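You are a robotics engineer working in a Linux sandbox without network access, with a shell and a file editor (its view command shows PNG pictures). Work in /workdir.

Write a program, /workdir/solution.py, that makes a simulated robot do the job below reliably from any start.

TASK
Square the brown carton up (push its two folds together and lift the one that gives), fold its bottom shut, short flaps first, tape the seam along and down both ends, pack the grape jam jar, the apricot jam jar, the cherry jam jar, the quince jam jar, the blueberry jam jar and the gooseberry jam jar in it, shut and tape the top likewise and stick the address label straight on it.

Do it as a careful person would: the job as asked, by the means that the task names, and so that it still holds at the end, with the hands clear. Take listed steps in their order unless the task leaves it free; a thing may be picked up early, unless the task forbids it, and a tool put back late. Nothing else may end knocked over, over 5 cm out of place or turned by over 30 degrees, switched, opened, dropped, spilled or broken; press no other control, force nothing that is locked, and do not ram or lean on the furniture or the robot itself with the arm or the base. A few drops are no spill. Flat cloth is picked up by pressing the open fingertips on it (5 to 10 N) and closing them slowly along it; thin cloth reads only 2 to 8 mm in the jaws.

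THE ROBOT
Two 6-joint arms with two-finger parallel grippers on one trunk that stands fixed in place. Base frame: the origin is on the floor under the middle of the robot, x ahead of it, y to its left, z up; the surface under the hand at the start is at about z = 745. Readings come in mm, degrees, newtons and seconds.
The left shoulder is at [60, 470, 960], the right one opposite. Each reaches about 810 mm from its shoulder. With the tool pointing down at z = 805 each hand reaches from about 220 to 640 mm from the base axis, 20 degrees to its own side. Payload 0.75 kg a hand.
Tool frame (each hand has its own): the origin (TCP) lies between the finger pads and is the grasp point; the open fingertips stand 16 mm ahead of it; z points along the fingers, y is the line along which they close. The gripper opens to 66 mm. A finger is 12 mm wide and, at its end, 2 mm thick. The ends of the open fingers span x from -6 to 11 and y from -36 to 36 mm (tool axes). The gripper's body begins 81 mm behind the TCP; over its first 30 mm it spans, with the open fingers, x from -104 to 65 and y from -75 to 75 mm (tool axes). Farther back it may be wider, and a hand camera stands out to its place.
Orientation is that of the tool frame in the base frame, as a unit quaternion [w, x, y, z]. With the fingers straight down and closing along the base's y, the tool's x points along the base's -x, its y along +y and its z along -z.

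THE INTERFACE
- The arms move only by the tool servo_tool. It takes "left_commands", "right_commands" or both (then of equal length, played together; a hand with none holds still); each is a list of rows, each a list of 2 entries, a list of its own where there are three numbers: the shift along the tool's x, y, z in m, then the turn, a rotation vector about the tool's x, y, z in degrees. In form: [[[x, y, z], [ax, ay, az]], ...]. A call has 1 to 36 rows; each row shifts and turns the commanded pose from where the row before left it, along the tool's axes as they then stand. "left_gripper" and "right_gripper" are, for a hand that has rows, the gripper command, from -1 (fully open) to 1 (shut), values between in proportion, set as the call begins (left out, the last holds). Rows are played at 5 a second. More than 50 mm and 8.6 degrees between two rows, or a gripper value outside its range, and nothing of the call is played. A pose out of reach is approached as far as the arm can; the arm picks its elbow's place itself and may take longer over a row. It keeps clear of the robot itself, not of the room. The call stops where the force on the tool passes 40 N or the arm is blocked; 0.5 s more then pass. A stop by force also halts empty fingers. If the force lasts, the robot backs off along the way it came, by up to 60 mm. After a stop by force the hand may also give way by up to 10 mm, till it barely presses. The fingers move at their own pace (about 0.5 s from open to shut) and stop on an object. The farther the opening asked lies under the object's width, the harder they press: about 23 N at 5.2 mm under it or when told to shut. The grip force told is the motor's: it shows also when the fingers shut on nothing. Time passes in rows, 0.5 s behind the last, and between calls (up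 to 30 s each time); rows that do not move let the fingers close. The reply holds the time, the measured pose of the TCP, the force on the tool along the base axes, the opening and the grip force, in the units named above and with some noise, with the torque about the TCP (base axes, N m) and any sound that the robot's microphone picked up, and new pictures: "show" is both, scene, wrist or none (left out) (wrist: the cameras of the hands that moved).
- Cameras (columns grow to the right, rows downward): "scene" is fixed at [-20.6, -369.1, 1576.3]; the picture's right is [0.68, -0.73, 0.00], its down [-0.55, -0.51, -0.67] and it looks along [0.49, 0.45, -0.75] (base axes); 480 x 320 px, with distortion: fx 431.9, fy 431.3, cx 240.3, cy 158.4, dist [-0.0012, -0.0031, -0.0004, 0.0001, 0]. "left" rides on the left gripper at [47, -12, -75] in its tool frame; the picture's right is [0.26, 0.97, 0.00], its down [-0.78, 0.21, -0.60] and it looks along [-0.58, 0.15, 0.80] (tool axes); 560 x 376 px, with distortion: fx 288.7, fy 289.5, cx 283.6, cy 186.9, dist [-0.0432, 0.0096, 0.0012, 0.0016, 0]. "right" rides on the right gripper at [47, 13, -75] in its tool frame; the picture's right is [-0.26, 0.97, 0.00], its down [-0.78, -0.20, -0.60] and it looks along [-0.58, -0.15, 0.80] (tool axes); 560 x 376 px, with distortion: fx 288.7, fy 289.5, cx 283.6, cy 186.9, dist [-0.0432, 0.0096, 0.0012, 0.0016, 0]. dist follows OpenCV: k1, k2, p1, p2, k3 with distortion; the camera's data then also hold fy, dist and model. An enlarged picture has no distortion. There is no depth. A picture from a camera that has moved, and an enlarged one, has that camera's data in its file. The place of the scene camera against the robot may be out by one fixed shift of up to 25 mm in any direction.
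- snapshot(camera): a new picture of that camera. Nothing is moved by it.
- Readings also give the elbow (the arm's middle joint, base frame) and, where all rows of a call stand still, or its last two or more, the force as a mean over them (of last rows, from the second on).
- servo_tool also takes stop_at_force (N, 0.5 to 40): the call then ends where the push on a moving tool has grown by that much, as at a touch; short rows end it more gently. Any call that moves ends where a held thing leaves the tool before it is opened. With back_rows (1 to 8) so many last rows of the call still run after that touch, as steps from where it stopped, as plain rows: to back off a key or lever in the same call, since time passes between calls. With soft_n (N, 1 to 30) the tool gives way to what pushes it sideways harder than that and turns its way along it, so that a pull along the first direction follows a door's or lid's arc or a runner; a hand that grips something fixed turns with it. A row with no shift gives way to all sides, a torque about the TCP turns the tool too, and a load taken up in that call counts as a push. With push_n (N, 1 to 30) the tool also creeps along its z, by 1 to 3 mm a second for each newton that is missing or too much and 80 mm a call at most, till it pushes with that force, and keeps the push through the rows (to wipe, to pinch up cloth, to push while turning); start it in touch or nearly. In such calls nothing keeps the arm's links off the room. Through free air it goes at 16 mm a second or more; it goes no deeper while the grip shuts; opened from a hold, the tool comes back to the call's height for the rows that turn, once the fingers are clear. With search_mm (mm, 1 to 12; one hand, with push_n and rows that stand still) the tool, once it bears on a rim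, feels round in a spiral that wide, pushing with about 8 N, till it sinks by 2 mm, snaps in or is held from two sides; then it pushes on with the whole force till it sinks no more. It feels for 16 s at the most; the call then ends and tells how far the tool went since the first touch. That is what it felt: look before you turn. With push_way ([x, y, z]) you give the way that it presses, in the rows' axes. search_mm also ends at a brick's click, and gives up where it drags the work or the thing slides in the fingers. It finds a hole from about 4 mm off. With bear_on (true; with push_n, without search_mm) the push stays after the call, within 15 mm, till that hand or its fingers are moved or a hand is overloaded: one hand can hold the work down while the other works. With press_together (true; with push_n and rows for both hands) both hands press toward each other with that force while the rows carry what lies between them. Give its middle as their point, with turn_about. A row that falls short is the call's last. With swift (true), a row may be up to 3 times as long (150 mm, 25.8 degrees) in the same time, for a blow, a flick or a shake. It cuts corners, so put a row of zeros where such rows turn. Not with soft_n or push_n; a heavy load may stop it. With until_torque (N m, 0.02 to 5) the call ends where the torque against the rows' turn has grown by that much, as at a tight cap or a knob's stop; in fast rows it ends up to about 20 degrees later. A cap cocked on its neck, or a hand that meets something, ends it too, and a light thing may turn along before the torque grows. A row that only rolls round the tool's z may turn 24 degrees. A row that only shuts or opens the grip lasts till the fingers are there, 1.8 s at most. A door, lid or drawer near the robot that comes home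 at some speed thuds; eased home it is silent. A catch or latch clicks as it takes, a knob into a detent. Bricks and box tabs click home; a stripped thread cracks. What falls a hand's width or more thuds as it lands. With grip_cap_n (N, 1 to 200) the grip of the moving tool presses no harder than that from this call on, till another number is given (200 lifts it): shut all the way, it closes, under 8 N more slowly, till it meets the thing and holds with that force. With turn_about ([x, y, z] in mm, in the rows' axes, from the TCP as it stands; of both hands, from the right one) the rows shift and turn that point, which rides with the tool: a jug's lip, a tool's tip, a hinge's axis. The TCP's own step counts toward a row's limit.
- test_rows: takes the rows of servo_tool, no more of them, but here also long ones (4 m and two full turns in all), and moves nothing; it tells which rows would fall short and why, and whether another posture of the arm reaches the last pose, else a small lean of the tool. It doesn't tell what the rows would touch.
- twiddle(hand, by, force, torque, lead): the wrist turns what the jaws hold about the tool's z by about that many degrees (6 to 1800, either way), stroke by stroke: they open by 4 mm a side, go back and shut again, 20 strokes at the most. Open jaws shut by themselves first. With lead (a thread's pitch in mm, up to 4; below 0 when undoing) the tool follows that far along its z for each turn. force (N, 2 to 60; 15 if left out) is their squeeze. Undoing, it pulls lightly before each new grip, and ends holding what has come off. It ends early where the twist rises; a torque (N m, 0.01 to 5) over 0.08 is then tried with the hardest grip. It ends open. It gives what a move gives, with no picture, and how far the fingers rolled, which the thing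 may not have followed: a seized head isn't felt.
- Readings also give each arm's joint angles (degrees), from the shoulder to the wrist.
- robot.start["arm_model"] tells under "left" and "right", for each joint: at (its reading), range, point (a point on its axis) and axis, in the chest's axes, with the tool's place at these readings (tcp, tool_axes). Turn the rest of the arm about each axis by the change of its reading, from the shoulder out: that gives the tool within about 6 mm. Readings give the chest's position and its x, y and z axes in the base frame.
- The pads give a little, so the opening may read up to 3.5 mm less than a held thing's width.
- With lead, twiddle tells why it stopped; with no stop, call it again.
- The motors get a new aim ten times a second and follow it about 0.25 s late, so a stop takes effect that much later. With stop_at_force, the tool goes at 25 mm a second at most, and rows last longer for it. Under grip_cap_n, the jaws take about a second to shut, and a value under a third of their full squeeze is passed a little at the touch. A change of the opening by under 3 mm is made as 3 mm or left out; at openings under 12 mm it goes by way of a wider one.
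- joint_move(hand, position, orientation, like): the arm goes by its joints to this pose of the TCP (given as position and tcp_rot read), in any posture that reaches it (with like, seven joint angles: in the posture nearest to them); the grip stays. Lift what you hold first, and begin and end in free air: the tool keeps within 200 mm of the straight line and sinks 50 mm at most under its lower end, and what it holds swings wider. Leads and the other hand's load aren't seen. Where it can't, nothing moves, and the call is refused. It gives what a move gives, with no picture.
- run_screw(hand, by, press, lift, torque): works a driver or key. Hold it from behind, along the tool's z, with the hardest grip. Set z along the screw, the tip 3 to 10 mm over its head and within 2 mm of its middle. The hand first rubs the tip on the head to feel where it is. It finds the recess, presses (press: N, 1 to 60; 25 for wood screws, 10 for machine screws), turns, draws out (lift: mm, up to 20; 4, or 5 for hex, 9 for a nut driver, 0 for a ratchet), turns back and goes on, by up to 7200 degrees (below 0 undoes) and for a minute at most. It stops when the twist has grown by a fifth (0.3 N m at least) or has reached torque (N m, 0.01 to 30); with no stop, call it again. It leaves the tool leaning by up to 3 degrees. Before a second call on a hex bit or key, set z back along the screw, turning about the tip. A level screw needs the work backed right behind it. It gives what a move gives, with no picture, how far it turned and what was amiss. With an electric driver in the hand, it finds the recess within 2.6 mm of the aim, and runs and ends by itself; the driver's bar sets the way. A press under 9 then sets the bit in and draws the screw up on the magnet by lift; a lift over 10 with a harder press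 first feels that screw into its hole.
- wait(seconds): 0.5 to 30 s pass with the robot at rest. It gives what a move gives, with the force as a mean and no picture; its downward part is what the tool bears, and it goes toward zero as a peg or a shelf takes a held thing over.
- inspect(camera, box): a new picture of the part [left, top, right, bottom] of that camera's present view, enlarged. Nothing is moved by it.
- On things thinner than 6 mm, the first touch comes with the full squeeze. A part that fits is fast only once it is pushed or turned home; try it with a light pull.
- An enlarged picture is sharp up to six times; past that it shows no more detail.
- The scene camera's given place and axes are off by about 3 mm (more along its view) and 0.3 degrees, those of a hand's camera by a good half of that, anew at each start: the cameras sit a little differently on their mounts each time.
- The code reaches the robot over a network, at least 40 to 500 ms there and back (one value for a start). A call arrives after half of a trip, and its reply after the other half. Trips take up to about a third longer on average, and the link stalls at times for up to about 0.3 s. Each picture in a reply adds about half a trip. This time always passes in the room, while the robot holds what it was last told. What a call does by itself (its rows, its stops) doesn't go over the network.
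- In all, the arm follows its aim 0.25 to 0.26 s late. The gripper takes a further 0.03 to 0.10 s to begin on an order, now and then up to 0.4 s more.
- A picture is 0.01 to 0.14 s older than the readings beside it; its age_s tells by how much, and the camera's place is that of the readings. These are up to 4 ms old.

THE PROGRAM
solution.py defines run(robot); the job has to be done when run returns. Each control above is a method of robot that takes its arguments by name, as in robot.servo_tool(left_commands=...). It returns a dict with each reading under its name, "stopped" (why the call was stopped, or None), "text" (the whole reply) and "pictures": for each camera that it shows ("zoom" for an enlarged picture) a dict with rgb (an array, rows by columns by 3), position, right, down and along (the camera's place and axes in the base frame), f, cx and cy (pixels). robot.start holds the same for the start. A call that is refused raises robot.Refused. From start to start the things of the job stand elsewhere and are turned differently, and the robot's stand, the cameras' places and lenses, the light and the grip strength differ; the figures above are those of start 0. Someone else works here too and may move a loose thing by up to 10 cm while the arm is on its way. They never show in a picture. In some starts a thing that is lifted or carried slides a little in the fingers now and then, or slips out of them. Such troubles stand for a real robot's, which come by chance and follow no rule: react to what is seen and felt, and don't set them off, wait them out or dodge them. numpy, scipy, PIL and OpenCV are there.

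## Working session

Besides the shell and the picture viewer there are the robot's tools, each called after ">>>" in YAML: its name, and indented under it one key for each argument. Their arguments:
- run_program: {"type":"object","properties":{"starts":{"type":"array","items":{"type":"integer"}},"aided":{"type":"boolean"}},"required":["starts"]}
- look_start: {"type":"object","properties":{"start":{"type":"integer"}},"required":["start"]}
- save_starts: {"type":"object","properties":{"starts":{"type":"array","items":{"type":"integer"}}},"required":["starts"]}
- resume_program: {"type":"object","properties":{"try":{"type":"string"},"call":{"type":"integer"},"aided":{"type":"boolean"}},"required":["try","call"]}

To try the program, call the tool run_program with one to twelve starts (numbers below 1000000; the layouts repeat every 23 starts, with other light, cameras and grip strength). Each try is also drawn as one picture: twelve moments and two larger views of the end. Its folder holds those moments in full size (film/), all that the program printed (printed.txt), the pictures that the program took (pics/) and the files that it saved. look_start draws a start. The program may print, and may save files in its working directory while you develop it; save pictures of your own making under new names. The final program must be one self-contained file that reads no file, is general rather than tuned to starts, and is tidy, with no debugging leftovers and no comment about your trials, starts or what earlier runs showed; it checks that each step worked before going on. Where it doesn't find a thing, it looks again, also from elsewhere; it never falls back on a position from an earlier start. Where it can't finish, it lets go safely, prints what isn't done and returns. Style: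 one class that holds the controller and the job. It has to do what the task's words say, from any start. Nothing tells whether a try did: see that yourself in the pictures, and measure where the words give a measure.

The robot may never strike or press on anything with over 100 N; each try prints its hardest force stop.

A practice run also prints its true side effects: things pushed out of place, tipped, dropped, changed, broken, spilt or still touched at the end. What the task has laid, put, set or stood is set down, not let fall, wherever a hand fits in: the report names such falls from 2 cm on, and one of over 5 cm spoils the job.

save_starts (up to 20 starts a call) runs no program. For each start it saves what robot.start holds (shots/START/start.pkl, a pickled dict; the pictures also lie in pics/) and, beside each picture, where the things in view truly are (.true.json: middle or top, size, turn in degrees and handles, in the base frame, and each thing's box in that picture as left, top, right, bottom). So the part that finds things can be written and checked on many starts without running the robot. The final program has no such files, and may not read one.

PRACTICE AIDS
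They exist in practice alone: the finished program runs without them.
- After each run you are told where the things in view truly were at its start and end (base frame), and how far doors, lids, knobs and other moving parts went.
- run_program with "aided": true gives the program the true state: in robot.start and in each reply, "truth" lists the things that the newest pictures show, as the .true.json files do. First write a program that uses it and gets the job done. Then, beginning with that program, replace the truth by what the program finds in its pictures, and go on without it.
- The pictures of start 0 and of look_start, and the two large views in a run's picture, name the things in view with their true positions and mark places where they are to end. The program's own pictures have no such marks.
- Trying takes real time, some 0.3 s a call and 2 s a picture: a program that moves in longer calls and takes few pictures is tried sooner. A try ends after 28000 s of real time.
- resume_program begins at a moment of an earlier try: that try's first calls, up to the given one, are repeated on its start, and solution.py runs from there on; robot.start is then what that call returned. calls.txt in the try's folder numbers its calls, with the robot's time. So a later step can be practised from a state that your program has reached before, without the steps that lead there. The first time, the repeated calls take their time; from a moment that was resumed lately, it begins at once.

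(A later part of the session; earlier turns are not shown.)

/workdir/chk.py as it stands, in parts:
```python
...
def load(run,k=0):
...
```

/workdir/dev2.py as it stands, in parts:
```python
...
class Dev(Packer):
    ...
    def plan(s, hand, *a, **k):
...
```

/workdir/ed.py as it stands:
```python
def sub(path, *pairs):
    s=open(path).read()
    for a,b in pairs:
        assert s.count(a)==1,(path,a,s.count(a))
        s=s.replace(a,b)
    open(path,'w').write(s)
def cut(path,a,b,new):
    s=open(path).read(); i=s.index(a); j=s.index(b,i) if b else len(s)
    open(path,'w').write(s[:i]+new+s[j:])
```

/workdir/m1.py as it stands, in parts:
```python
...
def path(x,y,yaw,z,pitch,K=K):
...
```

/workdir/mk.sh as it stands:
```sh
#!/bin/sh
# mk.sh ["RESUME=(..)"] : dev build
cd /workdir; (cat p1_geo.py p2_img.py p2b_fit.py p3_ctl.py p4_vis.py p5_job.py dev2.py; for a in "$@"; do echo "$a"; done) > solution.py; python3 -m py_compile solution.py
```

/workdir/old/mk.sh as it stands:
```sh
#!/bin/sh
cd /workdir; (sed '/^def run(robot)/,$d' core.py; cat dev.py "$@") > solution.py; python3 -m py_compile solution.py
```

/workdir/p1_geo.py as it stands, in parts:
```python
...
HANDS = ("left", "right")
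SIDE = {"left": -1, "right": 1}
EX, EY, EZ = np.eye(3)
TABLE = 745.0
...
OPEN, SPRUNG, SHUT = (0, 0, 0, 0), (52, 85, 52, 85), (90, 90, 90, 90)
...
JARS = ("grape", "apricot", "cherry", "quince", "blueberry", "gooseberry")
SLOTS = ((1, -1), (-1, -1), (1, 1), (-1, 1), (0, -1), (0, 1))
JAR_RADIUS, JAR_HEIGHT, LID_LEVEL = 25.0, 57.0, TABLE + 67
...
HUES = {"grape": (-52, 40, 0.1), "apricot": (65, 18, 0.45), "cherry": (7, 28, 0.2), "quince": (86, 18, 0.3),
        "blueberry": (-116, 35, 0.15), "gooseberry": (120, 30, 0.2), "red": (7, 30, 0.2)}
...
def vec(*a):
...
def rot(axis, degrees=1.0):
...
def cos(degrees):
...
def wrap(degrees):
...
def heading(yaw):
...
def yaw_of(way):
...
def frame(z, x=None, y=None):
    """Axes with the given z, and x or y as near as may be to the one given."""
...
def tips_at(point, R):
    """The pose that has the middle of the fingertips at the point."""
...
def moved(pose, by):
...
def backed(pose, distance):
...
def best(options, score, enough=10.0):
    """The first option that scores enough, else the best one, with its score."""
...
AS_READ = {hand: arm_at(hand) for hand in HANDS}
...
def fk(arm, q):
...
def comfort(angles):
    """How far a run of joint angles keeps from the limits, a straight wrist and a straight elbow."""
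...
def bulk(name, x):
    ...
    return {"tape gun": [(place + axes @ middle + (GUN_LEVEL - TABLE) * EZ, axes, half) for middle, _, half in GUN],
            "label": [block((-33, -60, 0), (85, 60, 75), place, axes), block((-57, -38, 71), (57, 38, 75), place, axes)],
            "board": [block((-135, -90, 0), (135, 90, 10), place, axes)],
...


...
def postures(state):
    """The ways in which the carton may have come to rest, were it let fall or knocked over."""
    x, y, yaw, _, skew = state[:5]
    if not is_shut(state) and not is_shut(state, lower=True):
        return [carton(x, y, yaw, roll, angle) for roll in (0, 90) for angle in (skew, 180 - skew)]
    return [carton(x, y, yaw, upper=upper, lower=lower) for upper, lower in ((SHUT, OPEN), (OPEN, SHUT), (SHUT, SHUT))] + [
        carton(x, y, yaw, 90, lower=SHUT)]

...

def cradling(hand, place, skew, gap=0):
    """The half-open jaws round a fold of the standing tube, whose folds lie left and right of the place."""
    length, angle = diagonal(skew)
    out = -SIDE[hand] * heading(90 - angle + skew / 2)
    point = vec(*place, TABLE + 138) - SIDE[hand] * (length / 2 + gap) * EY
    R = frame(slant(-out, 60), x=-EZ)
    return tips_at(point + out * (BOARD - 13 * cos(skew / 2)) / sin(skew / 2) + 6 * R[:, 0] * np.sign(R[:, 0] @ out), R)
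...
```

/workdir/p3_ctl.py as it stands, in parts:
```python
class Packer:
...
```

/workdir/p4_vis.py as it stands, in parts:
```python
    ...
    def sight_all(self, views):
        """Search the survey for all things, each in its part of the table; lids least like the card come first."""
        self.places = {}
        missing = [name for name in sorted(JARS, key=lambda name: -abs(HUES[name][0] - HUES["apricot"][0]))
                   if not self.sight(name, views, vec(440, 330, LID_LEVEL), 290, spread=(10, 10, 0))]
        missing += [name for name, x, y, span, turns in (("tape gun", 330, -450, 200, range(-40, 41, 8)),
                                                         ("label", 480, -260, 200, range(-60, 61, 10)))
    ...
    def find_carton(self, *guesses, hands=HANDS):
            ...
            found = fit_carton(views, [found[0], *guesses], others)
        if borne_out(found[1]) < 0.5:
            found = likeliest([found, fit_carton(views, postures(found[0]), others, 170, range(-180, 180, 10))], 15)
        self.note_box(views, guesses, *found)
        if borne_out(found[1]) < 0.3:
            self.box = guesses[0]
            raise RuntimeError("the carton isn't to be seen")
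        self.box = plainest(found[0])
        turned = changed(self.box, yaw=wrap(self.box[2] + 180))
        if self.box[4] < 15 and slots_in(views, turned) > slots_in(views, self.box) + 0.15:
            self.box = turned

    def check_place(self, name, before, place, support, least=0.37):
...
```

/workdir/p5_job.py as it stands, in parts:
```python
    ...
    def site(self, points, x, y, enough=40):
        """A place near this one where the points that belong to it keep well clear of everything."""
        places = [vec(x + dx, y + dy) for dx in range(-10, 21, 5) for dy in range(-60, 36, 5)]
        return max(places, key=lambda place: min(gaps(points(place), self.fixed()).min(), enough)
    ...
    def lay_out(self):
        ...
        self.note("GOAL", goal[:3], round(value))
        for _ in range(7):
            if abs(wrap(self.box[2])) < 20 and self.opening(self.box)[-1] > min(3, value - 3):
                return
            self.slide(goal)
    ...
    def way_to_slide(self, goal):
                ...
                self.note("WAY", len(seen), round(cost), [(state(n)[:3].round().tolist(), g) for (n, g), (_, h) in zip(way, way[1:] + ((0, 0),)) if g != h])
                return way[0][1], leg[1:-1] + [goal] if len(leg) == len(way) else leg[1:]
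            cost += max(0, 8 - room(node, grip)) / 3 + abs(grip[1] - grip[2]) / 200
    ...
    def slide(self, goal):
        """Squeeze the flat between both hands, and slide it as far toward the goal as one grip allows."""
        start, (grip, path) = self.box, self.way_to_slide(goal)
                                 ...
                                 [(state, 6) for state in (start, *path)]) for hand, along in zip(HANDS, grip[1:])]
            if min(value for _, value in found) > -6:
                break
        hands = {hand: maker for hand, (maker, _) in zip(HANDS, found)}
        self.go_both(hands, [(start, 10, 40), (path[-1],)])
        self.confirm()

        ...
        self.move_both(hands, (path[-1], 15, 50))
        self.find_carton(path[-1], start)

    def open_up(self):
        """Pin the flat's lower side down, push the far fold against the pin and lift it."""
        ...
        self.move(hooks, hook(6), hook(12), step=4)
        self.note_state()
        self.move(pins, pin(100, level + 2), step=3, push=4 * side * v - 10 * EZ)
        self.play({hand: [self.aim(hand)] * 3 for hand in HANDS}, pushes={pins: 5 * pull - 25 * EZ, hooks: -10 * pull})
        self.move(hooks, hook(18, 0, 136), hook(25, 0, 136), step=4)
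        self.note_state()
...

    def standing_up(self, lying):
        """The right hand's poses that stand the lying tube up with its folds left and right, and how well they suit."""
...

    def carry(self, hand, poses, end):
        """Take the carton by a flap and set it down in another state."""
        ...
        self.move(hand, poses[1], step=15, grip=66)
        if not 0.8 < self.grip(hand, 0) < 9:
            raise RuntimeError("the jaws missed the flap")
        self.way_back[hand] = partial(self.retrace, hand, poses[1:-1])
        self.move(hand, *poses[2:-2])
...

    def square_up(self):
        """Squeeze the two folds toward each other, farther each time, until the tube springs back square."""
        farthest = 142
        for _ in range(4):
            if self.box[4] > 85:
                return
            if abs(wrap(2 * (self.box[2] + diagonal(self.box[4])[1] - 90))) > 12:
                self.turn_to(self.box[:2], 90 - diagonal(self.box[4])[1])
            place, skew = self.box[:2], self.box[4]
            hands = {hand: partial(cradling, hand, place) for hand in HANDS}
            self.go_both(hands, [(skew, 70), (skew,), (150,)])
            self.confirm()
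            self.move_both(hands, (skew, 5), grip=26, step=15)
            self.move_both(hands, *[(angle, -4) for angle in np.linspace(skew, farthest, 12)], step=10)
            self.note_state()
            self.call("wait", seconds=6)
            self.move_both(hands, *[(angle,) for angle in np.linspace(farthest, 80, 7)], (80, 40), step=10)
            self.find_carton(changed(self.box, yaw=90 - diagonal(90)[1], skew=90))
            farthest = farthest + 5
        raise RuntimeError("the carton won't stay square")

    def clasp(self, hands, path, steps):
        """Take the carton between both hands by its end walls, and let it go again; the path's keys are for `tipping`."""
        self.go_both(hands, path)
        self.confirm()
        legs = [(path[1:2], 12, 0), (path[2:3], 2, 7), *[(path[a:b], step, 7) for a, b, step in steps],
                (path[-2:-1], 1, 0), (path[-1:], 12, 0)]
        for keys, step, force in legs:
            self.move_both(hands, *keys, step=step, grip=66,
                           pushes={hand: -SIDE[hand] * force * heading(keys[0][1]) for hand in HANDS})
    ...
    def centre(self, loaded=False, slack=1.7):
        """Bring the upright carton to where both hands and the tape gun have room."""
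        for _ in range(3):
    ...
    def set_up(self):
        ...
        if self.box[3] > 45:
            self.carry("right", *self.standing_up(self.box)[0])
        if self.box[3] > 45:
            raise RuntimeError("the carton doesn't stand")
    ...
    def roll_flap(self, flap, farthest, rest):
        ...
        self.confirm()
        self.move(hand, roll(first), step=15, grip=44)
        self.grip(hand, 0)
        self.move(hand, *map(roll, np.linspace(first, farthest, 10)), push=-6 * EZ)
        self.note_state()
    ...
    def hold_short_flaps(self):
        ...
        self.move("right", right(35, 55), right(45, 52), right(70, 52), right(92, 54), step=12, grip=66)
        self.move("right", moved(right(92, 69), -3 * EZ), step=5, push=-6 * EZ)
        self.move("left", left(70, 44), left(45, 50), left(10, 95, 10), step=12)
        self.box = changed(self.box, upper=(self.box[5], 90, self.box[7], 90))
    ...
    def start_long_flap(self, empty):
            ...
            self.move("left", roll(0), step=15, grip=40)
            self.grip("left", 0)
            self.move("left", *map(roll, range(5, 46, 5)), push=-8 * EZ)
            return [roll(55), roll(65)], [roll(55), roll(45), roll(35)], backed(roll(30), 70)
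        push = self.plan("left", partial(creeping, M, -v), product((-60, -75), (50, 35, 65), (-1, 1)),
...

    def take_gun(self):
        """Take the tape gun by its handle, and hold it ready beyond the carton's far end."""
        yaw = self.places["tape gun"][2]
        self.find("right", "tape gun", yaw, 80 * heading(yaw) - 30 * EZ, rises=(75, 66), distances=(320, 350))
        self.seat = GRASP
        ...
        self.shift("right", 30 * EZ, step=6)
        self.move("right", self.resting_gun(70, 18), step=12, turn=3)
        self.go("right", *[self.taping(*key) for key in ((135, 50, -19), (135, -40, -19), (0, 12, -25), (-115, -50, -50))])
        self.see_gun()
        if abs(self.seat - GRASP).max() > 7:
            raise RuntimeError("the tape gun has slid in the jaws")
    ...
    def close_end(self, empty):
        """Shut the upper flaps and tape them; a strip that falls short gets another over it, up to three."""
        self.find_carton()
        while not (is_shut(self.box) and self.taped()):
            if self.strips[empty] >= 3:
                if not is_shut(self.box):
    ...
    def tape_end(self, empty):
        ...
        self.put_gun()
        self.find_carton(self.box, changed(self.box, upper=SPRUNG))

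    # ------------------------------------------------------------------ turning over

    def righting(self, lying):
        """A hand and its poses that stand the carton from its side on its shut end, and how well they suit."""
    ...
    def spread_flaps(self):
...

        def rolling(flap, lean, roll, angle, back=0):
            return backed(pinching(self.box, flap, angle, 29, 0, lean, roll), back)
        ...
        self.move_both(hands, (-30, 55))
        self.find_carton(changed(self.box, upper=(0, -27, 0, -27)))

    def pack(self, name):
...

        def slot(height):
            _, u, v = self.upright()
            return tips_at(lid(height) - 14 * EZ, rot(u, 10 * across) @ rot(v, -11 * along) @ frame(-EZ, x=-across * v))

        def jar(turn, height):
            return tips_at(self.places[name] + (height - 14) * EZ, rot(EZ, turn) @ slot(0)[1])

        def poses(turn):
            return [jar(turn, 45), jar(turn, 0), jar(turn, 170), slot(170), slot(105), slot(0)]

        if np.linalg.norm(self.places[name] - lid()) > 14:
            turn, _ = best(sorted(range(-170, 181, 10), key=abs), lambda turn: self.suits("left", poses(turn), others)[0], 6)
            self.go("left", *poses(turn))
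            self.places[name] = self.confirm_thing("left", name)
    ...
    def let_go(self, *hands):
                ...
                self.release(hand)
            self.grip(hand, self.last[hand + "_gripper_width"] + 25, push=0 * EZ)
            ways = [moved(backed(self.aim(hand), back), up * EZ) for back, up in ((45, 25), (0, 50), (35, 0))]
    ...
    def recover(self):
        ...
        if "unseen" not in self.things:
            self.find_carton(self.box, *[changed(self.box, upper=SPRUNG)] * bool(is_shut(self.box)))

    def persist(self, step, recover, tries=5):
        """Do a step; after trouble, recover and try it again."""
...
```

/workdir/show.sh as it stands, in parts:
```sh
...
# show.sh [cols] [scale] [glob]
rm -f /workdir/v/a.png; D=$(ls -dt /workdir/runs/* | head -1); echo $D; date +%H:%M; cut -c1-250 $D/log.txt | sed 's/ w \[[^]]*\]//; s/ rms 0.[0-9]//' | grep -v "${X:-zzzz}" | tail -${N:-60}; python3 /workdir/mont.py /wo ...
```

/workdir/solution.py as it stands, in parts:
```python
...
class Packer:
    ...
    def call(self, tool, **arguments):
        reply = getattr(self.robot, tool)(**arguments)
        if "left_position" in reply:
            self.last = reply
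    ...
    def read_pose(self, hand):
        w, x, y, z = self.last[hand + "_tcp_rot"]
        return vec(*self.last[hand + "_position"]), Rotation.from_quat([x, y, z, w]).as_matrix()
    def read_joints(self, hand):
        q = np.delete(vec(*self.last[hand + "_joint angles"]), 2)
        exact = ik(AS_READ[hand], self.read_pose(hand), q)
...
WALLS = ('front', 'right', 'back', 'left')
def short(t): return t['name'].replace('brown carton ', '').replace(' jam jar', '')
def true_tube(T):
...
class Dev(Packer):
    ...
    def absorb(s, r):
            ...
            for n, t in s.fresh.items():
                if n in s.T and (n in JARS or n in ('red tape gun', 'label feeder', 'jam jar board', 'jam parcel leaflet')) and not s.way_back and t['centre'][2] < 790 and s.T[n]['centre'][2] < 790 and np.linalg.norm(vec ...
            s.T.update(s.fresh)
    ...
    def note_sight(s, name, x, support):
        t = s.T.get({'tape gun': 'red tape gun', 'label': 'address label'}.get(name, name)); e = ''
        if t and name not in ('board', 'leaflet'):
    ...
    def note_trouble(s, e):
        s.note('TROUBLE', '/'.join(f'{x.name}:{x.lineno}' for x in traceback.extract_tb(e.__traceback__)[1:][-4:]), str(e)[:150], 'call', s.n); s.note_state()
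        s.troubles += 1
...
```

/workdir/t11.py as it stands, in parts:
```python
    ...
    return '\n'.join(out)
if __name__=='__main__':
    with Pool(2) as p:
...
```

```bash
cd /workdir && python3 - <<'E'
from ed import *
sub('p1_geo.py',
('block((-57, -38, 71), (57, 38, 75), place, axes)','block((-57, -38, 50), (57, 38, 75), place, axes)'),
('''        return [carton(x, y, yaw, roll, angle) for roll in (0, 90) for angle in (skew, 180 - skew)]
''','''        return [carton(x, y, yaw, *posture) for posture in ((90, 2), (90, 40), (90, 85), (0, 40), (0, 90), (0, 140))]
'''),
('''    x, y, yaw, _, skew = state[:5]
    if not is_shut(state) and''','''    x, y, yaw = state[:3]
    if not is_shut(state) and'''),
('''def cradling(hand, place, skew, gap=0):
    """The half-open jaws round a fold of the standing tube, whose folds lie left and right of the place."""
    length, angle = diagonal(skew)
    out = -SIDE[hand] * heading(90 - angle + skew / 2)
    point = vec(*place, TABLE + 138) - SIDE[hand] * (length / 2 + gap) * EY
''','''def fold_line(state):
    """The yaw of the line through the standing tube's two folds, from right to left."""
    return (state[2] + diagonal(state[4])[1]) % 180


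def cradling(hand, state, skew, gap=0):
    """The half-open jaws round a fold of the standing tube, as it is squeezed from this state to that skew."""
    length, angle = diagonal(skew)
    out = -SIDE[hand] * heading(fold_line(state) - angle + skew / 2)
    point = vec(*state[:2], TABLE + 138) - SIDE[hand] * (length / 2 + gap) * heading(fold_line(state))
'''))
sub('p4_vis.py',
('''        self.places = {}
        missing = [name for name in sorted(JARS, key=lambda name: -abs(HUES[name][0] - HUES["apricot"][0]))
                   if not self.sight(name, views, vec(440, 330, LID_LEVEL), 290, spread=(10, 10, 0))]
''','''        self.places, missing = {}, []
        for name in sorted(JARS, key=lambda name: -abs(HUES[name][0] - HUES["apricot"][0])):
            guess = np.mean([*self.places.values()] or [vec(440, 330, LID_LEVEL)], 0)
            if not self.sight(name, views, guess, 290 - 25 * len(self.places), spread=(10, 10, 0)):
                missing.append(name)
'''),
('''        if borne_out(found[1]) < 0.5:
            found = likeliest([found, fit_carton(views, postures(found[0]), others, 170, range(-180, 180, 10))], 15)
        self.note_box(views, guesses, *found)
        if borne_out(found[1]) < 0.3:
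            self.box = guesses[0]
            raise RuntimeError("the carton isn't to be seen")
        self.box = plainest(found[0])
        turned = changed(self.box, yaw=wrap(self.box[2] + 180))
        if self.box[4] < 15 and slots_in(views, turned) > slots_in(views, self.box) + 0.15:
            self.box = turned
''','''        if borne_out(found[1]) < 0.52:
            found = likeliest([found, fit_carton(views, postures(found[0]), others, 170, range(-180, 180, 10))], 15)
        self.note_box(views, guesses, *found)
        if borne_out(found[1]) < 0.38:
            self.box = guesses[0]
            raise RuntimeError("the carton isn't to be seen")
        self.box = plainest(found[0])
        if self.box[4] < 15:
            ways = [changed(self.box, yaw=wrap(self.box[2] + turn)) for turn in (0, 180)]
            self.box = max(ways, key=lambda way: slots_in(views, way) + 0.1 * cos(way[2] - guesses[0][2]))
'''))
sub('p5_job.py',
('''for dx in range(-10, 21, 5) for dy in range(-60, 36, 5)]''','''for dx in range(-10, 21, 5) for dy in range(-120, 36, 5)]'''),
('''        for _ in range(7):
            if abs(wrap(self.box[2])) < 20 and self.opening(self.box)[-1] > min(3, value - 3):
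''','''        for slides in range(7):
            if abs(wrap(self.box[2])) < 20 and self.opening(self.box)[-1] > min(3, value - 3) - max(0, slides - 1):
'''),
('''            if min(value for _, value in found) > -6:
                break
''','''            if min(value for _, value in found) > -6:
                break
        else:
            raise RuntimeError("the hands have no room round the flat carton")
'''),
('''            self.carry("right", *self.standing_up(self.box)[0])
''','''            found, value = self.standing_up(self.box)
            self.note("STAND", found[1][:3], round(value))
            self.carry("right", *found)
'''))
cut('p5_job.py','    def square_up(self):','    def clasp','''    def square_up(self):
        """Squeeze the two folds toward each other, farther each time, until the tube springs back square."""
        def room(hand):
            poses = [cradling(hand, self.box, *key) for key in ((self.box[4], 70), (self.box[4],), (150,))]
            return self.suits(hand, poses)[0]

        farthest = 142
        for _ in range(6):
            tube, skew = self.box, self.box[4]
            if skew > 85:
                return
            if abs(fold_line(tube) - 90) > 25 or min(map(room, HANDS)) < -5:
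                upright = self.standing(skew)
                self.turn_to(upright[:2], upright[2])
                continue
            hands = {hand: partial(cradling, hand, tube) for hand in HANDS}
            self.go_both(hands, [(skew, 70), (skew,), (150,)])
            self.confirm()
            self.move_both(hands, (skew, 8), grip=60, step=15)
            self.move_both(hands, (skew, 5), grip=26)
            self.move_both(hands, *[(angle, -4) for angle in np.linspace(skew, farthest, 12)], step=10)
            self.note_state()
            self.call("wait", seconds=6)
            self.move_both(hands, *[(angle,) for angle in np.linspace(farthest, 80, 7)], (80, 40), step=10)
            self.find_carton(changed(tube, yaw=tube[2] + diagonal(skew)[1] - diagonal(90)[1], skew=90), tube)
            farthest += 5 * (self.box[4] > 65)
        raise RuntimeError("the carton won't stay square")

''')
cut('p5_job.py','    def standing_up(self, lying):','    def carry','''    def standing(self, skew):
        """The tube upright with its folds left and right, where it has room to be squeezed."""
        states = [carton(0, 0, 90 - diagonal(angle)[1], 0, angle) for angle in (skew, 90, 135)]
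        points = outline(*states)
        return changed(states[0], self.site(lambda place: points + vec(*place, 0), 345, 40))

    def standing_up(self, lying):
        """The right hand's poses that stand the lying tube up, its state then, and how well the poses suit."""
        end = self.standing(lying[4])
        option, value = best(product((-65, -80), (0, -15, 15), (25, 35), (1, -1)),
                             lambda o: self.suits("right", carrying(lying, end, 90, 2, *o))[0])
        return (option and carrying(lying, end, 90, 2, *option), end), value

''')
sub('p5_job.py',
('''        self.move("right", moved(right(92, 69), -3 * EZ), step=5, push=-6 * EZ)
''','''        self.move("right", moved(right(92, 69), -3 * EZ), step=5, push=-6 * EZ - 2 * u)
        goal = self.aim("right")
        for _ in range(3):
            short = (self.measured("right")[0] - goal[0]) @ u
            if short > 2:
                self.shift("right", -0.8 * short * u, step=3)
'''),
('''            self.grip("left", 0)
            self.move("left", *map(roll, range(5, 46, 5)), push=-8 * EZ)
''','''            self.pinch("left")
            self.move("left", *map(roll, range(5, 46, 5)), push=-8 * EZ)
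'''),
('''        self.move(hand, roll(first), step=15, grip=44)
        self.grip(hand, 0)
''','''        self.move(hand, roll(first), step=15, grip=44)
        self.pinch(hand)
'''),
('''        if not 0.8 < self.grip(hand, 0) < 9:
            raise RuntimeError("the jaws missed the flap")
''','''        self.pinch(hand)
'''),
('''    def carry(self, hand, poses, end):''','''    def pinch(self, hand):
        if not 0.8 < self.grip(hand, 0) < 9:
            raise RuntimeError("the jaws missed the flap")

    def carry(self, hand, poses, end):'''),
('''            self.note_state()
            self.move("right", above, step=12, push=0 * EZ)
''','''            self.note("LONG", self.lag("left"), self.last["left_gripper_width"])
            if np.linalg.norm(self.lag("left")) > 16 or self.last["left_gripper_width"] > 10:
                raise RuntimeError("a short flap is in the long one's way")
            self.move("right", above, step=12, push=0 * EZ)
'''),
('''        self.note_state()
        self.move("right", right(70, 55), moved(''','''        self.note_state()
        if abs(self.lag("left")[2]) > 8:
            raise RuntimeError("the flaps don't lie flat")
        self.move("right", right(70, 55), moved('''),
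('''        yaw = self.places["tape gun"][2]
        self.find("right", "tape gun", yaw,''','''        home, slipped = self.places["tape gun"], "tape gun" not in self.things
        yaw = home[2]
        self.find("right", "tape gun", yaw,'''),
('''        self.move("right", self.resting_gun(70, 18), step=12, turn=3)
''','''        self.move("right", self.resting_gun(70, 18), step=12, turn=3)
        if slipped:
            self.places["tape gun"] = home
'''),
('''        self.find_carton()
        while not (is_shut(self.box) and self.taped()):
            if self.strips[empty] >= 3:''','''        while not (self.strips[empty] and is_shut(self.box) and self.taped()):
            self.find_carton(self.box, *[changed(self.box, upper=SPRUNG)] * bool(is_shut(self.box)))
            if self.strips[empty] >= 3:'''),
('''        self.find_carton(self.box, changed(self.box, upper=SPRUNG))

''','''        self.find_carton()

'''),
('''            self.find_carton(self.box, *[changed(self.box, upper=SPRUNG)] * bool(is_shut(self.box)))

    def persist''','''            self.find_carton()

    def persist'''))
E
cat > dry.py <<'E'
"""kinematic dry run of the dev build on layouts"""
import pickle,os,sys,time,numpy as np
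os.environ['OMP_NUM_THREADS']='1'
sys.path.insert(0,'/workdir')
from solution import *
import solution as S
class Fake:
    dry=True
    class Refused(Exception): pass
    def __init__(s,k): s.start=pickle.load(open(f'/workdir/shots/0/start.pkl','rb')); s.r=dict(s.start); s.b=None
    def reply(s,**a):
        b=s.b; st=[f.name for f in traceback.extract_stack()]
        for h in HANDS:
            p,R=fk(AS_READ[h],b.q[h]); x,y,z,w=Rotation.from_matrix(R).as_quat()
            s.r.update({h+'_position':p,h+'_tcp_rot':[w,x,y,z],h+'_joint angles':np.insert(b.q[h],2,0)})
            if h+'_gripper' in a: s.r[h+'_gripper_width']=max(33*(1-a[h+'_gripper']),3 if 'pinch' in st else 48 if 'pack' in st else 20 if 'take_gun' in st else 3)
        return dict(s.r,stopped=None,text='',pictures={},heard='ripsnap')
    def __getattr__(s,k): return s.reply
class Dry(Dev):
    def find_things(s):
        T=s.L; r=s.rng; off=r.normal(0,3,2); N=lambda c: vec(*c[:2])+off
        for n in JARS: s.put(n,vec(*N(T[n]['centre']),LID_LEVEL))
        g=T['red tape gun']; s.put('tape gun',vec(*N(g['handles'][0]),g['yaw']))
        g=T['address label']; s.put('label',vec(*N(g['centre']),g['yaw']+90))
        g=T['jam jar board']; s.put('board',vec(*N(g['centre']),g['yaw']+90))
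        s.put('leaflet',s.leaf); s.things.pop('unseen')
        s.box=true_state(T,carton(400,0,T['brown carton']['yaw'],90,2))[0]; s.box[:2]+=off; s.box[5:]=0; s.note('FLAT',s.box[:5])
        for h in HANDS: s.park(h)
    def find(s,hand,name,yaw,aside=(0,0,0),**o): s.look(hand,vec(*s.places[name][:2],TABLE+60)+aside,yaw,**o)
    def find_carton(s,*g,hands=HANDS):
        if g:
            by=sys._getframe(1).f_code.co_name; sd={'open_up':(10,8,5),'carry':(6,6,3),'slide':(4,2,1)}.get(by,(2,2,1))
            s.box=g[0].copy(); s.box[:3]+=s.rng.normal(0,1,3)*sd
        for h in hands: s.park(h)
        s.note('  BOX',fmt(s.box))
    def confirm(s,*h): return s.box
    def confirm_thing(s,h,n): return s.places[n]
    def see_gun(s): pass
    def taped(s):
        M,u,v=s.upright()
        for hand in HANDS: end=SIDE[hand]*u; s.look(hand,M+50*EZ+80*end,yaw_of(-end)-30*SIDE[hand],(45,55),(280,240)); s.park(hand)
        return True
    def labelled(s): s.lab=getattr(s,'lab',0)+1; return s.lab>1
    def aided(s): return False
    def mark(s,n): pass
    def bear(s,*a,**k): return np.zeros(3)
def leaf(k):
    if not os.path.exists(f'/workdir/truth/leaf{k}.pkl'):
        import vt; V,T=vt.surv(k); x,sup=locate(V[::2],'white',leaflet_shape,vec(630,0,0),(20,20,8),120,range(-24,25,6)); pickle.dump(x,open(f'/workdir/truth/leaf{k}.pkl','wb'))
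    return pickle.load(open(f'/workdir/truth/leaf{k}.pkl','rb'))
def make(k):
    os.chdir('/workdir'); L=leaf(k%23); os.makedirs(f'/tmp/dry/{k}',exist_ok=True); os.chdir(f'/tmp/dry/{k}')
    f=Fake(k); b=Dry(f); f.b=b; b.L=pickle.load(open(f'/workdir/truth/{k%23}.pkl','rb')); b.rng=np.random.default_rng(k); b.leaf=L; return b
def one(k):
    t=time.time(); b=make(k); sys.stdout=open('/dev/null','w')
    try: b.work(); o='end'
    except Exception as e: o='' if 'until' in repr(e) else f'FAIL {b.stage}: {e!r} '+'/'.join(f'{x.name}:{x.lineno}' for x in traceback.extract_tb(e.__traceback__)[-3:])
    log=open('log.txt').read().split('\n'); out=[]
    for l in log:
        w=l.split()
        if not w: continue
        if w[0]=='TROUBLE': out.append('!'+w[1].split('/')[-2].split(':')[0]+'/'+w[1].split('/')[-1].split(':')[0])
        elif w[0]=='WAY': out.append('W')
        elif w[0] in('GOAL','STAND','TURN','SHOVE','ROLL','righting','TIP','LABEL'): out.append(w[0][:2]+(w[-1] if float(w[-1])<6 else ''))
        elif w[0]=='PLAN' and float(w[3])<0: out.append(w[2][:6]+w[3])
    return f'{k} {" ".join(out)} {o} {time.time()-t:.0f}s'
if __name__=='__main__':
    from multiprocessing import Pool
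    with Pool(2) as p:
        for r in p.imap(one,[int(a) for a in sys.argv[1:]] or range(23)): print(r,flush=True)
E
./mk.sh MAXTROUBLE=3; time timeout 560 python3 dry.py 5 21 0 6
```

```text
5 GO-1 W ST TU RO5 RO1 ri TI ri TU TU spread-1 !pack/go !pack/go !pack/go FAIL packing the grape jam jar: KeyError('enough') work:2198/persist:2182/note_trouble:2326 40s
21 GO5 W W !lay_out/slide GO5 W !lay_out/slide GO5 W !lay_out/slide FAIL squaring the carton up: KeyError('enough') work:2198/persist:2182/note_trouble:2326 37s
0 GO ST TU TU RO1 RO1 ri TI ri spread-6 RO1 RO1 LA end 15s
6 GO W ST TU TU TU RO1 RO1 ri TI ri spread-1 RO1 RO1 LA end 12s
real	0m53.039s
user	1m43.714s
sys	0m1.053s
```

```bash
cd /workdir && grep -E "FLAT|GOAL|WAY|BOX|STAND|TURN|TROUBLE|PLAN" /tmp/dry/5/log.txt /tmp/dry/21/log.txt | cut -c10-170; cat > t19.py <<'E'
from dry import *
for k in (5,21):
    b=make(k); b.find_things(); print(k,{n:np.round(p).tolist() for n,p in b.places.items()})
    for x,y,yaw in ([(367,-88,-3),(362,-69,-15),(365,-60,-10),(367,-50,-5),(367,-70,-5)] if k==5 else [(367,-30,-5),(374,-28,-5),(380,-30,0),(367,-50,-5)]):
        s=changed(b.box,(x,y),yaw); side,hook,pin,v=b.opening(s)
        if side is None: print(x,y,yaw,'gap',v+50); continue
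        hooks,pins=HANDS[::side]
        print(x,y,yaw,round(v),'gap',round(gaps(outline(s),b.fixed()).min()+4),'hook',round(b.suits(hooks,[hook(*key) for key in [(s,0,10),(s,0),(s,40),(s,90)]])[0]),'pin',round(b.suits(pins,[pin(*key) for key in [(145,30),(140,0),(100,0)]],width=0)[0]),'stand',round(b.standing_up(changed(s,skew=39))[1]), b.standing(39)[:3].round())
E
python3 t19.py
```

```text
5/log.txt:FLAT [365.  -91.7  -3.4  90.    2. ]
5/log.txt:GOAL [362.2 -69.  -15. ] -1
5/log.txt:WAY 70 3 [([365.0, -64.0, -11.0], (90, 66, 66))]
5/log.txt:  BOX 361 -68 y-13.9 r90 k2.0 [0 0 0 0|0 0 0 0]
5/log.txt:  BOX 348 -69 y-17.8 r90 k39.0 [0 0 0 0|0 0 0 0]
5/log.txt:STAND [355.  -55.   74.1] 20
5/log.txt:  BOX 359 -45 y74.9 r0 k39.0 [0 0 0 0|0 0 0 0]
5/log.txt:  BOX 357 -47 y57.4 r0 k90.0 [0 0 0 0|0 0 0 0]
5/log.txt:TURN right [350. -15. 142.] [35, 2, 0, 0, 0, 1] 32
5/log.txt:  BOX 351 -25 y141.7 r0 k90.0 [0 0 0 0|0 0 0 0]
5/log.txt:  BOX 349 -27 y141.3 r0 k90.0 [0 0 0 0|0 0 0 0]
5/log.txt:  BOX 347 -26 y-38.8 r0 k90.0 [0 24 0 0|0 0 0 0]
5/log.txt:  BOX 346 -25 y-38.0 r0 k90.0 [0 24 0 24|0 0 0 0]
5/log.txt:  BOX 343 -25 y-39.0 r0 k90.0 [0 55 0 55|0 0 0 0]
5/log.txt:  BOX 343 -28 y-38.9 r0 k90.0 [90 90 90 90|0 0 0 0]
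5/log.txt:  BOX 343 -28 y-38.9 r0 k90.0 [90 90 90 90|0 0 0 0]
5/log.txt:  BOX 380 -16 y-61.0 r90 k90.0 [0 0 0 0|90 90 90 90]
5/log.txt:  BOX 338 -27 y-42.6 r0 k90.0 [0 0 0 0|90 90 90 90]
5/log.txt:TURN left [340.  -20.  -38.5] [35, 2, 0, 0, 0, 1] 27
5/log.txt:  BOX 341 -27 y-35.0 r0 k90.0 [0 0 0 0|90 90 90 90]
5/log.txt:TURN left [340.  -20.  -38.5] [35, 2, 0, 0, 0, 1] 36
5/log.txt:  BOX 344 -32 y-37.7 r0 k90.0 [0 0 0 0|90 90 90 90]
5/log.txt:  PLAN left spread_flaps -1 [3, -30, -1]
5/log.txt:  BOX 342 -32 y-37.6 r0 k90.0 [0 -27 0 -27|90 90 90 90]
5/log.txt:TROUBLE wrapped:2363/pack:2047/go:1150 the left hand can't reach its place call 217
5/log.txt:  BOX 342 -32 y-37.6 r0 k90.0 [0 -27 0 -27|90 90 90 90]
5/log.txt:TROUBLE wrapped:2363/pack:2047/go:1150 the left hand can't reach its place call 224
5/log.txt:  BOX 342 -32 y-37.6 r0 k90.0 [0 -27 0 -27|90 90 90 90]
5/log.txt:TROUBLE wrapped:2363/pack:2047/go:1150 the left hand can't reach its place call 231
21/log.txt:FLAT [465.3 -44.4   3.2  90.    2. ]
21/log.txt:GOAL [367.4 -29.8  -5. ] 5
21/log.txt:WAY 269 19 [([395.0, -44.0, 3.0], (90, 100, 134)), ([367.0, -30.0, -5.0], (90, 100, 66))]
21/log.txt:  BOX 388 -41 y3.2 r90 k2.0 [0 0 0 0|0 0 0 0]
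21/log.txt:WAY 67 2 [([374.0, -27.0, -5.0], (90, 100, 100))]
21/log.txt:TROUBLE set_up:1615/open_up:1464/lay_out:1394/slide:1447 the hands have no room round the flat carton call 11
21/log.txt:  BOX 388 -41 y3.2 r90 k2.0 [0 0 0 0|0 0 0 0]
21/log.txt:GOAL [367.4 -29.8  -5. ] 5
21/log.txt:WAY 67 2 [([374.0, -27.0, -5.0], (90, 100, 100))]
21/log.txt:TROUBLE set_up:1615/open_up:1464/lay_out:1394/slide:1447 the hands have no room round the flat carton call 17
21/log.txt:  BOX 388 -41 y3.2 r90 k2.0 [0 0 0 0|0 0 0 0]
21/log.txt:GOAL [367.4 -29.8  -5. ] 5
21/log.txt:WAY 67 2 [([374.0, -27.0, -5.0], (90, 100, 100))]
21/log.txt:TROUBLE set_up:1615/open_up:1464/lay_out:1394/slide:1447 the hands have no room round the flat carton call 23
5 {'grape': [244.0, 237.0, 812.0], 'apricot': [272.0, 152.0, 812.0], 'cherry': [327.0, 265.0, 812.0], 'quince': [356.0, 180.0, 812.0], 'blueberry': [410.0, 293.0, 812.0], 'gooseberry': [439.0, 208.0, 812.0], 'tape gun': [251.0, -512.0, -1.0], 'label': [409.0, -292.0, -32.0], 'board': [341.0, 223.0, 19.0], 'leaflet': [588.0, -12.0, -12.0]}
367 -88 -3 -11 gap 19 hook -11 pin -5 stand 0 [355. -55.  74.]
362 -69 -15 -1 gap 17 hook -1 pin 0 stand 16 [355. -55.  74.]
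365 -60 -10 -8 gap 23 hook -2 pin -8 stand 14 [355. -55.  74.]
367 -50 -5 -17 gap 20 hook -3 pin -17 stand 11 [355. -55.  74.]
367 -70 -5 -9 gap 27 hook -7 pin -9 stand 10 [355. -55.  74.]
21 {'grape': [381.0, 238.0, 812.0], 'apricot': [382.0, 148.0, 812.0], 'cherry': [469.0, 239.0, 812.0], 'quince': [470.0, 150.0, 812.0], 'blueberry': [557.0, 241.0, 812.0], 'gooseberry': [558.0, 151.0, 812.0], 'tape gun': [314.0, -476.0, -10.0], 'label': [469.0, -261.0, -6.0], 'board': [469.0, 194.0, 1.0], 'leaflet': [697.0, -124.0, 18.0]}
367 -30 -5 6 gap 15 hook 6 pin 15 stand 38 [355. -80.  74.]
374 -28 -5 2 gap 11 hook 2 pin 14 stand 35 [355. -80.  74.]
380 -30 0 -2 gap 17 hook -2 pin 16 stand 15 [355. -80.  74.]
367 -50 -5 2 gap 27 hook 2 pin 16 stand 39 [355. -80.  74.]
```

```bash
cd /workdir && cat > t19.py <<'E'
from dry import *
b=make(0); b.find_things()
for x,y,yaw in ((335,10,-35.5),(342,-32,-38),(330,-20,-38),(325,25,-32),(320,0,-40),(350,0,-32)):
    b.box=carton(x,y,yaw,lower=SHUT); M,u,v=b.upright(); o=[]
    for along,across in SLOTS[:2]+SLOTS[4:5]:
        for lean in (10,16,22):
            def slot(h):
                place=M+np.interp(h,(105,170),(62*along,31*along-31))*u+31*across*v
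                return tips_at(vec(*place[:2],TABLE+7.5+57+h-14),rot(u,lean*across)@rot(v,-11*along)@frame(-EZ,x=-across*v))
            val,q=b.suits('left',[slot(170),slot(105),slot(0)],[]); o.append(round(val))
            if along==1: o.append('(%d)'%(clearance(b.arm['left'],q[-1],plates(b.box)[4:8:2]) if q is not None else -99))
        o.append('|')
    print(x,y,yaw,*o)
    for far in (-55,-45):
        def rolling(lean,roll,angle,back=0): return backed(pinching(b.box,3,angle,29,0,lean,roll),back)
        r=[(b.suits('left',[rolling(lean,roll,*k) for k in [(0,60),(0,),(-25,),(far,),(-30,50)]]),lean,roll) for lean in (0,-15,15,-30,30,-45) for roll in (1,-1)]
        (val,q),lean,roll=max(r,key=lambda a:a[0][0]); print('   spread',far,round(val),lean,roll,round(comfort(q)),q.min(0).round(),q.max(0).round())
E
python3 t19.py
```

```text
335 10 -35.5 26 (3) 29 (7) 31 (-1) | 42 45 46 | 36 38 40 |
   spread -55 -4 -45 1 56 [  39.    4.  108. -129.  -65.  -49.] [ 51.  21. 143. -43. -38.  67.]
   spread -45 7 -45 1 56 [  39.    4.  108. -129.  -65.  -28.] [ 49.  21. 139. -58. -38.  67.]
342 -32 -38 -999 (-99) -15 (7) 9 (-1) | 9 25 31 | 11 20 22 |
   spread -55 3 -45 -1 56 [ 41.  11.  98.  50.  38. -44.] [ 51.  28. 134. 132.  67.  69.]
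   spread -45 15 -45 -1 56 [ 41.  11.  98.  50.  38. -23.] [ 51.  28. 130. 117.  67.  69.]
330 -20 -38 7 (3) 17 (7) 20 (-1) | 33 36 37 | 25 28 30 |
   spread -55 -4 -45 1 55 [  42.    8.  102. -129.  -66.  -46.] [ 53.  25. 138. -45. -38.  69.]
   spread -45 8 -45 1 55 [  42.    8.  102. -129.  -66.  -25.] [ 52.  25. 134. -60. -38.  69.]
325 25 -32 35 (3) 38 (7) 39 (-1) | 49 51 53 | 43 46 47 |
   spread -55 -11 -30 1 4 [  48.   -6.  108. -146.  -59.  -71.] [ 68.  16. 148.   1. -12.  89.]
   spread -45 -2 -30 1 4 [  48.   -6.  108. -146.  -59.  -55.] [ 65.  16. 143. -14. -12.  89.]
320 0 -40 25 (3) 28 (7) 29 (-1) | 42 44 45 | 35 37 39 |
   spread -55 -7 -45 -1 61 [ 39.   7. 106.  50.  41. -47.] [ 49.  23. 141. 129.  67.  65.]
   spread -45 4 -45 1 61 [  40.    6.  105. -130.  -67.  -26.] [ 49.  23. 138. -64. -40.  66.]
350 0 -32 18 (3) 22 (7) 25 (-1) | 36 39 41 | 28 32 34 |
   spread -55 -4 -45 1 50 [  40.    6.  106. -128.  -62.  -50.] [ 53.  23. 140. -37. -35.  70.]
   spread -45 12 -45 -1 51 [ 39.   6. 106.  52.  35. -29.] [ 51.  23. 136. 127.  62.  69.]
```

```bash
cd /workdir && python3 - <<'E'
from ed import *
sub('p5_job.py',
('''leg[1:-1] + [goal] if len(leg) == len(way) else leg[1:]''','''leg[1:] + [goal] * (len(leg) == len(way))'''),
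('''            if abs(wrap(self.box[2])) < 20 and self.opening(self.box)[-1] > min(3, value - 3) - max(0, slides - 1):
                return
            self.slide(goal)
''','''            room = self.opening(self.box)[-1] if abs(wrap(self.box[2])) < 20 else -99
            if room > min(3, value - 3) - 1.5 * slides or not self.slide(goal) and room > -8:
                return
'''),
('''        raise RuntimeError("the hands have no room round the flat carton")

    def slide''','''        return None, []

    def slide'''),
('''        """Squeeze the flat between both hands, and slide it as far toward the goal as one grip allows."""''',
 '''        """Squeeze the flat between both hands, and slide it as far toward the goal as one grip allows, if any does."""'''),
('''        else:
            raise RuntimeError("the hands have no room round the flat carton")
        hands = {hand: maker''','''        else:
            self.find_carton()
            return False
        hands = {hand: maker'''),
('''        self.find_carton(path[-1], start)
''','''        self.find_carton(path[-1], start)
        return True
'''),
('''        def slot(height):
            _, u, v = self.upright()
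            return tips_at(lid(height) - 14 * EZ, rot(u, 10 * across) @ rot(v, -11 * along) @ frame(-EZ, x=-across * v))

        def jar(turn, height):
            return tips_at(self.places[name] + (height - 14) * EZ, rot(EZ, turn) @ slot(0)[1])

        def poses(turn):
            return [jar(turn, 45), jar(turn, 0), jar(turn, 170), slot(170), slot(105), slot(0)]

        if np.linalg.norm(self.places[name] - lid()) > 14:
            turn, _ = best(sorted(range(-170, 181, 10), key=abs), lambda turn: self.suits("left", poses(turn), others)[0], 6)
''','''        def in_carton(lean, height):
            _, u, v = self.upright()
            return tips_at(lid(height) - 14 * EZ, rot(u, lean * across) @ rot(v, -11 * along) @ frame(-EZ, x=-across * v))

        def jar(turn, height):
            return tips_at(self.places[name] + (height - 14) * EZ, rot(EZ, turn) @ slot(0)[1])

        def poses(turn):
            return [jar(turn, 45), jar(turn, 0), jar(turn, 170), slot(170), slot(105), slot(0)]

        if np.linalg.norm(self.places[name] - lid()) > 14:
            slot = self.plan("left", in_carton, [(10,), (16,), (21,)], [(170,), (105,), (0,)], [])
            turn, _ = best(sorted(range(-170, 181, 10), key=abs), lambda turn: self.suits("left", poses(turn), others)[0], 6)
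'''))
cut('p5_job.py','        def rolling(flap, lean, roll, angle, back=0):','        self.find_carton(changed(self.box, upper=(0, -27','''        def rolling(flap, farthest, lean, roll, share, back=0):
            return backed(pinching(self.box, flap, -share * farthest, 29, 0, lean, roll), back)

        hands = {hand: self.plan(hand, partial(rolling, 2 - SIDE[hand]), product((55, 45), (0, -15, 15, -30, 30, -45), (1, -1)),
                                 [(0, 60), (0,), (0.5,), (1,), (0.55, 50)]) for hand in HANDS}
        self.go_both(hands, [(0, 60), (1,)])
        self.confirm()
        self.move_both(hands, (0,), grip=44)
        self.move_both(hands, (0,), (0,), (0,), grip=0)
        self.move_both(hands, *zip(np.linspace(0.1, 1, 10)), pushes=dict.fromkeys(HANDS, -3 * EZ))
        self.move_both(hands, *zip(np.linspace(0.9, 0.55, 5)), pushes=dict.fromkeys(HANDS, 0 * EZ))
        self.move_both(hands, (0.55,), (0.55,), grip=30)
        self.move_both(hands, (0.55, 55))
''')
E
./mk.sh MAXTROUBLE=3; grep MARK runs/118_start0/log.txt | tr '\n' ';'; time timeout 570 python3 dry.py 5 21 28 44 51 67 1 2 3 4 7 8 9 10 11 12 13 14 15 16 17 18 19 20 22
```

```text
MARK 0 call 0 t0 cpu0;MARK 1 call 51 t90 cpu40;MARK 2 call 252 t531 cpu172;MARK shut1 call 344 t697 cpu185;MARK shut1 call 434 t862 cpu191;MARK shut1 call 525 t1027 cpu196;MARK 3 call 616 t1182 cpu204;MARK 4 call 677 t1265 cpu212;MARK 5 call 735 t1361 cpu219;MARK 6 call 760 t1402 cpu219;MARK 7 call 783 t1439 cpu220;MARK 8 call 804 t1474 cpu221;MARK 9 call 830 t1516 cpu222;MARK 10 call 855 t1555 cpu223;MARK shut0 call 949 t1722 cpu235;MARK shut0 call 1056 t1918 cpu241;MARK 11 call 1139 t2069 cpu244;5 GO-1 W ST TU RO5 RO1 ri TI ri TU TU pack-999 !pack/plan pack-999 !pack/plan pack-999 !pack/plan FAIL packing the cherry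 jam jar: KeyError('enough') work:2201/persist:2185/note_trouble:2329 38s
21 GO5 W W ST TU TU TU RO1 RO1 ri ri ri ri TI ri TU RO5 RO1 LA end 26s
28 GO0 ST TU TU TU RO1 RO1 ri TI ri pack-14 !pack/plan pack-14 !pack/plan pack-14 !pack/plan FAIL packing the cherry jam jar: KeyError('enough') work:2201/persist:2185/note_trouble:2329 53s
44 GO W W ST TU TU RO1 RO1 ri ri ri ri TI ri !pack/go !pack/go !pack/go FAIL packing the gooseberry jam jar: KeyError('enough') work:2201/persist:2185/note_trouble:2329 24s
51 GO-1 ST TU TU TU TU TU RO1 RO1 ri TI ri TU SH !go/route pack-10 !pack/plan pack-10 !pack/plan FAIL packing the cherry jam jar: KeyError('enough') work:2201/persist:2185/note_trouble:2329 105s
67 GO W W ST TU RO1 RO1 !move/play SH ri ri ri ri TI ri spread-2 RO5 RO1 LA end 28s
1 GO W ST TU RO1 RO1 ri TI ri TU TU RO5 RO1 LA end 13s
2 GO W ST TU RO1 RO1 ri TI ri RO1 RO1 LA end 16s
3 GO ST4 TU TU RO1 RO1 ri TI ri SH-1 RO1 RO1 LA end 13s
4 GO W ST TU TU TU RO1 RO1 ri TI ri RO5 RO1 LA end 13s
7 GO W ST TU TU TU TU RO1 RO1 SH4 ri TI ri TU RO1 RO1 LA end 13s
8 GO W ST TU RO1 RO1 !move/play SH4 ri TI ri RO1 RO1 LA end 16s
9 GO W W ST TU TU TU RO1 RO1 ri TI ri SH3 RO1 RO1 LA end 19s
10 GO W ST TU RO1 RO1 ri TI ri RO1 RO1 LA end 13s
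11 GO ST TU RO1 RO1 ri TI ri SH-3 RO1 RO1 LA end 12s
12 GO W ST TU TU RO1 RO1 ri TI ri RO1 RO2 LA end 15s
13 GO W ST TU RO1 RO1 ri TI ri RO1 RO1 LA end 13s
14 GO W ST TU RO1 RO1 ri TI ri RO1 RO1 LA end 13s
15 GO W ST TU RO1 RO1 ri ri TI ri RO1 RO2 LA end 34s
16 GO W ST TU RO1 RO0 ri TI ri RO1 RO2 LA end 13s
17 GO W ST TU TU RO1 RO1 !move/play !move/play !move/play FAIL shutting and taping its bottom: KeyError('enough') work:2201/persist:2185/note_trouble:2329 8s
18 GO W ST TU TU RO1 RO1 ri TI ri RO5 RO1 LA end 12s
19 GO W W ST TU RO1 RO1 ri TI ri RO1 RO1 LA end 15s
20 GO W ST TU RO1 RO0 ri TI ri SH3 RO1 RO1 LA end 13s
22 GO W ST TU TU TU RO1 RO1 ri TI ri TU SH-7 RO1 RO1 LA end 14s
real	4m44.035s
user	9m8.031s
sys	0m3.818s
```

```bash
cd /workdir; for k in 17 8 67 44 51; do grep -B4 -m1 TROUBLE /tmp/dry/$k/log.txt | cut -c1-150; done; grep BOX /tmp/dry/{17,44,5}/log.txt | grep -E "90 90|-27" | cut -c10-60 | tail -12; L=$(grep -m1 -o "TROUBLE [a-z_]*:[0-9]*/[a-z_]*:[0-9]*" /tmp/dry/17/log.txt); echo $L
```

```text
  BOX 332 21 y-38.5 r0 k90.0 [0 24 0 24|0 0 0 0]
  BOX 327 18 y-37.9 r0 k90.0 [0 55 0 55|0 0 0 0]
LONG [0. 0. 0.] 3
  BOX 331 18 y-38.3 r0 k90.0 [90 90 90 90|0 0 0 0]
TROUBLE run_tape:1875/roll:1855/move:991/play:967 the right hand can't reach its place call 153
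  BOX 335 12 y-37.8 r0 k90.0 [0 24 0 24|0 0 0 0]
  BOX 335 13 y-39.6 r0 k90.0 [0 55 0 55|0 0 0 0]
LONG [ 0.  0. -0.] 3
  BOX 338 11 y-41.9 r0 k90.0 [90 90 90 90|0 0 0 0]
TROUBLE run_tape:1875/roll:1855/move:991/play:967 the right hand can't reach its place call 140
  BOX 322 18 y-37.8 r0 k90.0 [0 24 0 24|0 0 0 0]
  BOX 321 18 y-39.6 r0 k90.0 [0 55 0 55|0 0 0 0]
LONG [-0. -0.  0.] 3
  BOX 322 17 y-39.8 r0 k90.0 [90 90 90 90|0 0 0 0]
TROUBLE run_tape:1875/roll:1855/move:991/play:967 the right hand can't reach its place call 150
== 6 packing the cherry jam jar
== 7 packing the quince jam jar
== 8 packing the blueberry jam jar
== 9 packing the gooseberry jam jar
TROUBLE wrapped:2366/pack:2050/go:1150 the left hand can't reach its place call 287
  BOX 347 -13 y-36.1 r0 k90.0 [0 0 0 0|90 90 90 90]
  BOX 348 -16 y-34.1 r0 k90.0 [0 -27 0 -27|90 90 90 90]
== 5 packing the apricot jam jar
SHOVE [ 2.3  1.   0.  -3.9] (1, 0) 10
TROUBLE find_carton:34/park:1168/go:1151/route:1144 the left arm finds no free way call 259
44/log.txt:  BOX 328 3 y-35.1 r0 k90.0 [0 -27 0 -27
44/log.txt:  BOX 328 3 y-35.1 r0 k90.0 [0 -27 0 -27
5/log.txt:  BOX 349 -27 y141.3 r0 k90.0 [0 0 0 0|0 
5/log.txt:  BOX 343 -28 y-38.9 r0 k90.0 [90 90 90 9
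5/log.txt:  BOX 343 -28 y-38.9 r0 k90.0 [90 90 90 9
5/log.txt:  BOX 380 -16 y-61.0 r90 k90.0 [0 0 0 0|9
5/log.txt:  BOX 338 -27 y-42.6 r0 k90.0 [0 0 0 0|90
5/log.txt:  BOX 341 -27 y-35.0 r0 k90.0 [0 0 0 0|90
5/log.txt:  BOX 344 -32 y-37.7 r0 k90.0 [0 0 0 0|90
5/log.txt:  BOX 342 -32 y-37.6 r0 k90.0 [0 -27 0 -2
5/log.txt:  BOX 342 -32 y-37.6 r0 k90.0 [0 -27 0 -2
5/log.txt:  BOX 342 -32 y-37.6 r0 k90.0 [0 -27 0 -2
TROUBLE run_tape:1875/roll:1855
```

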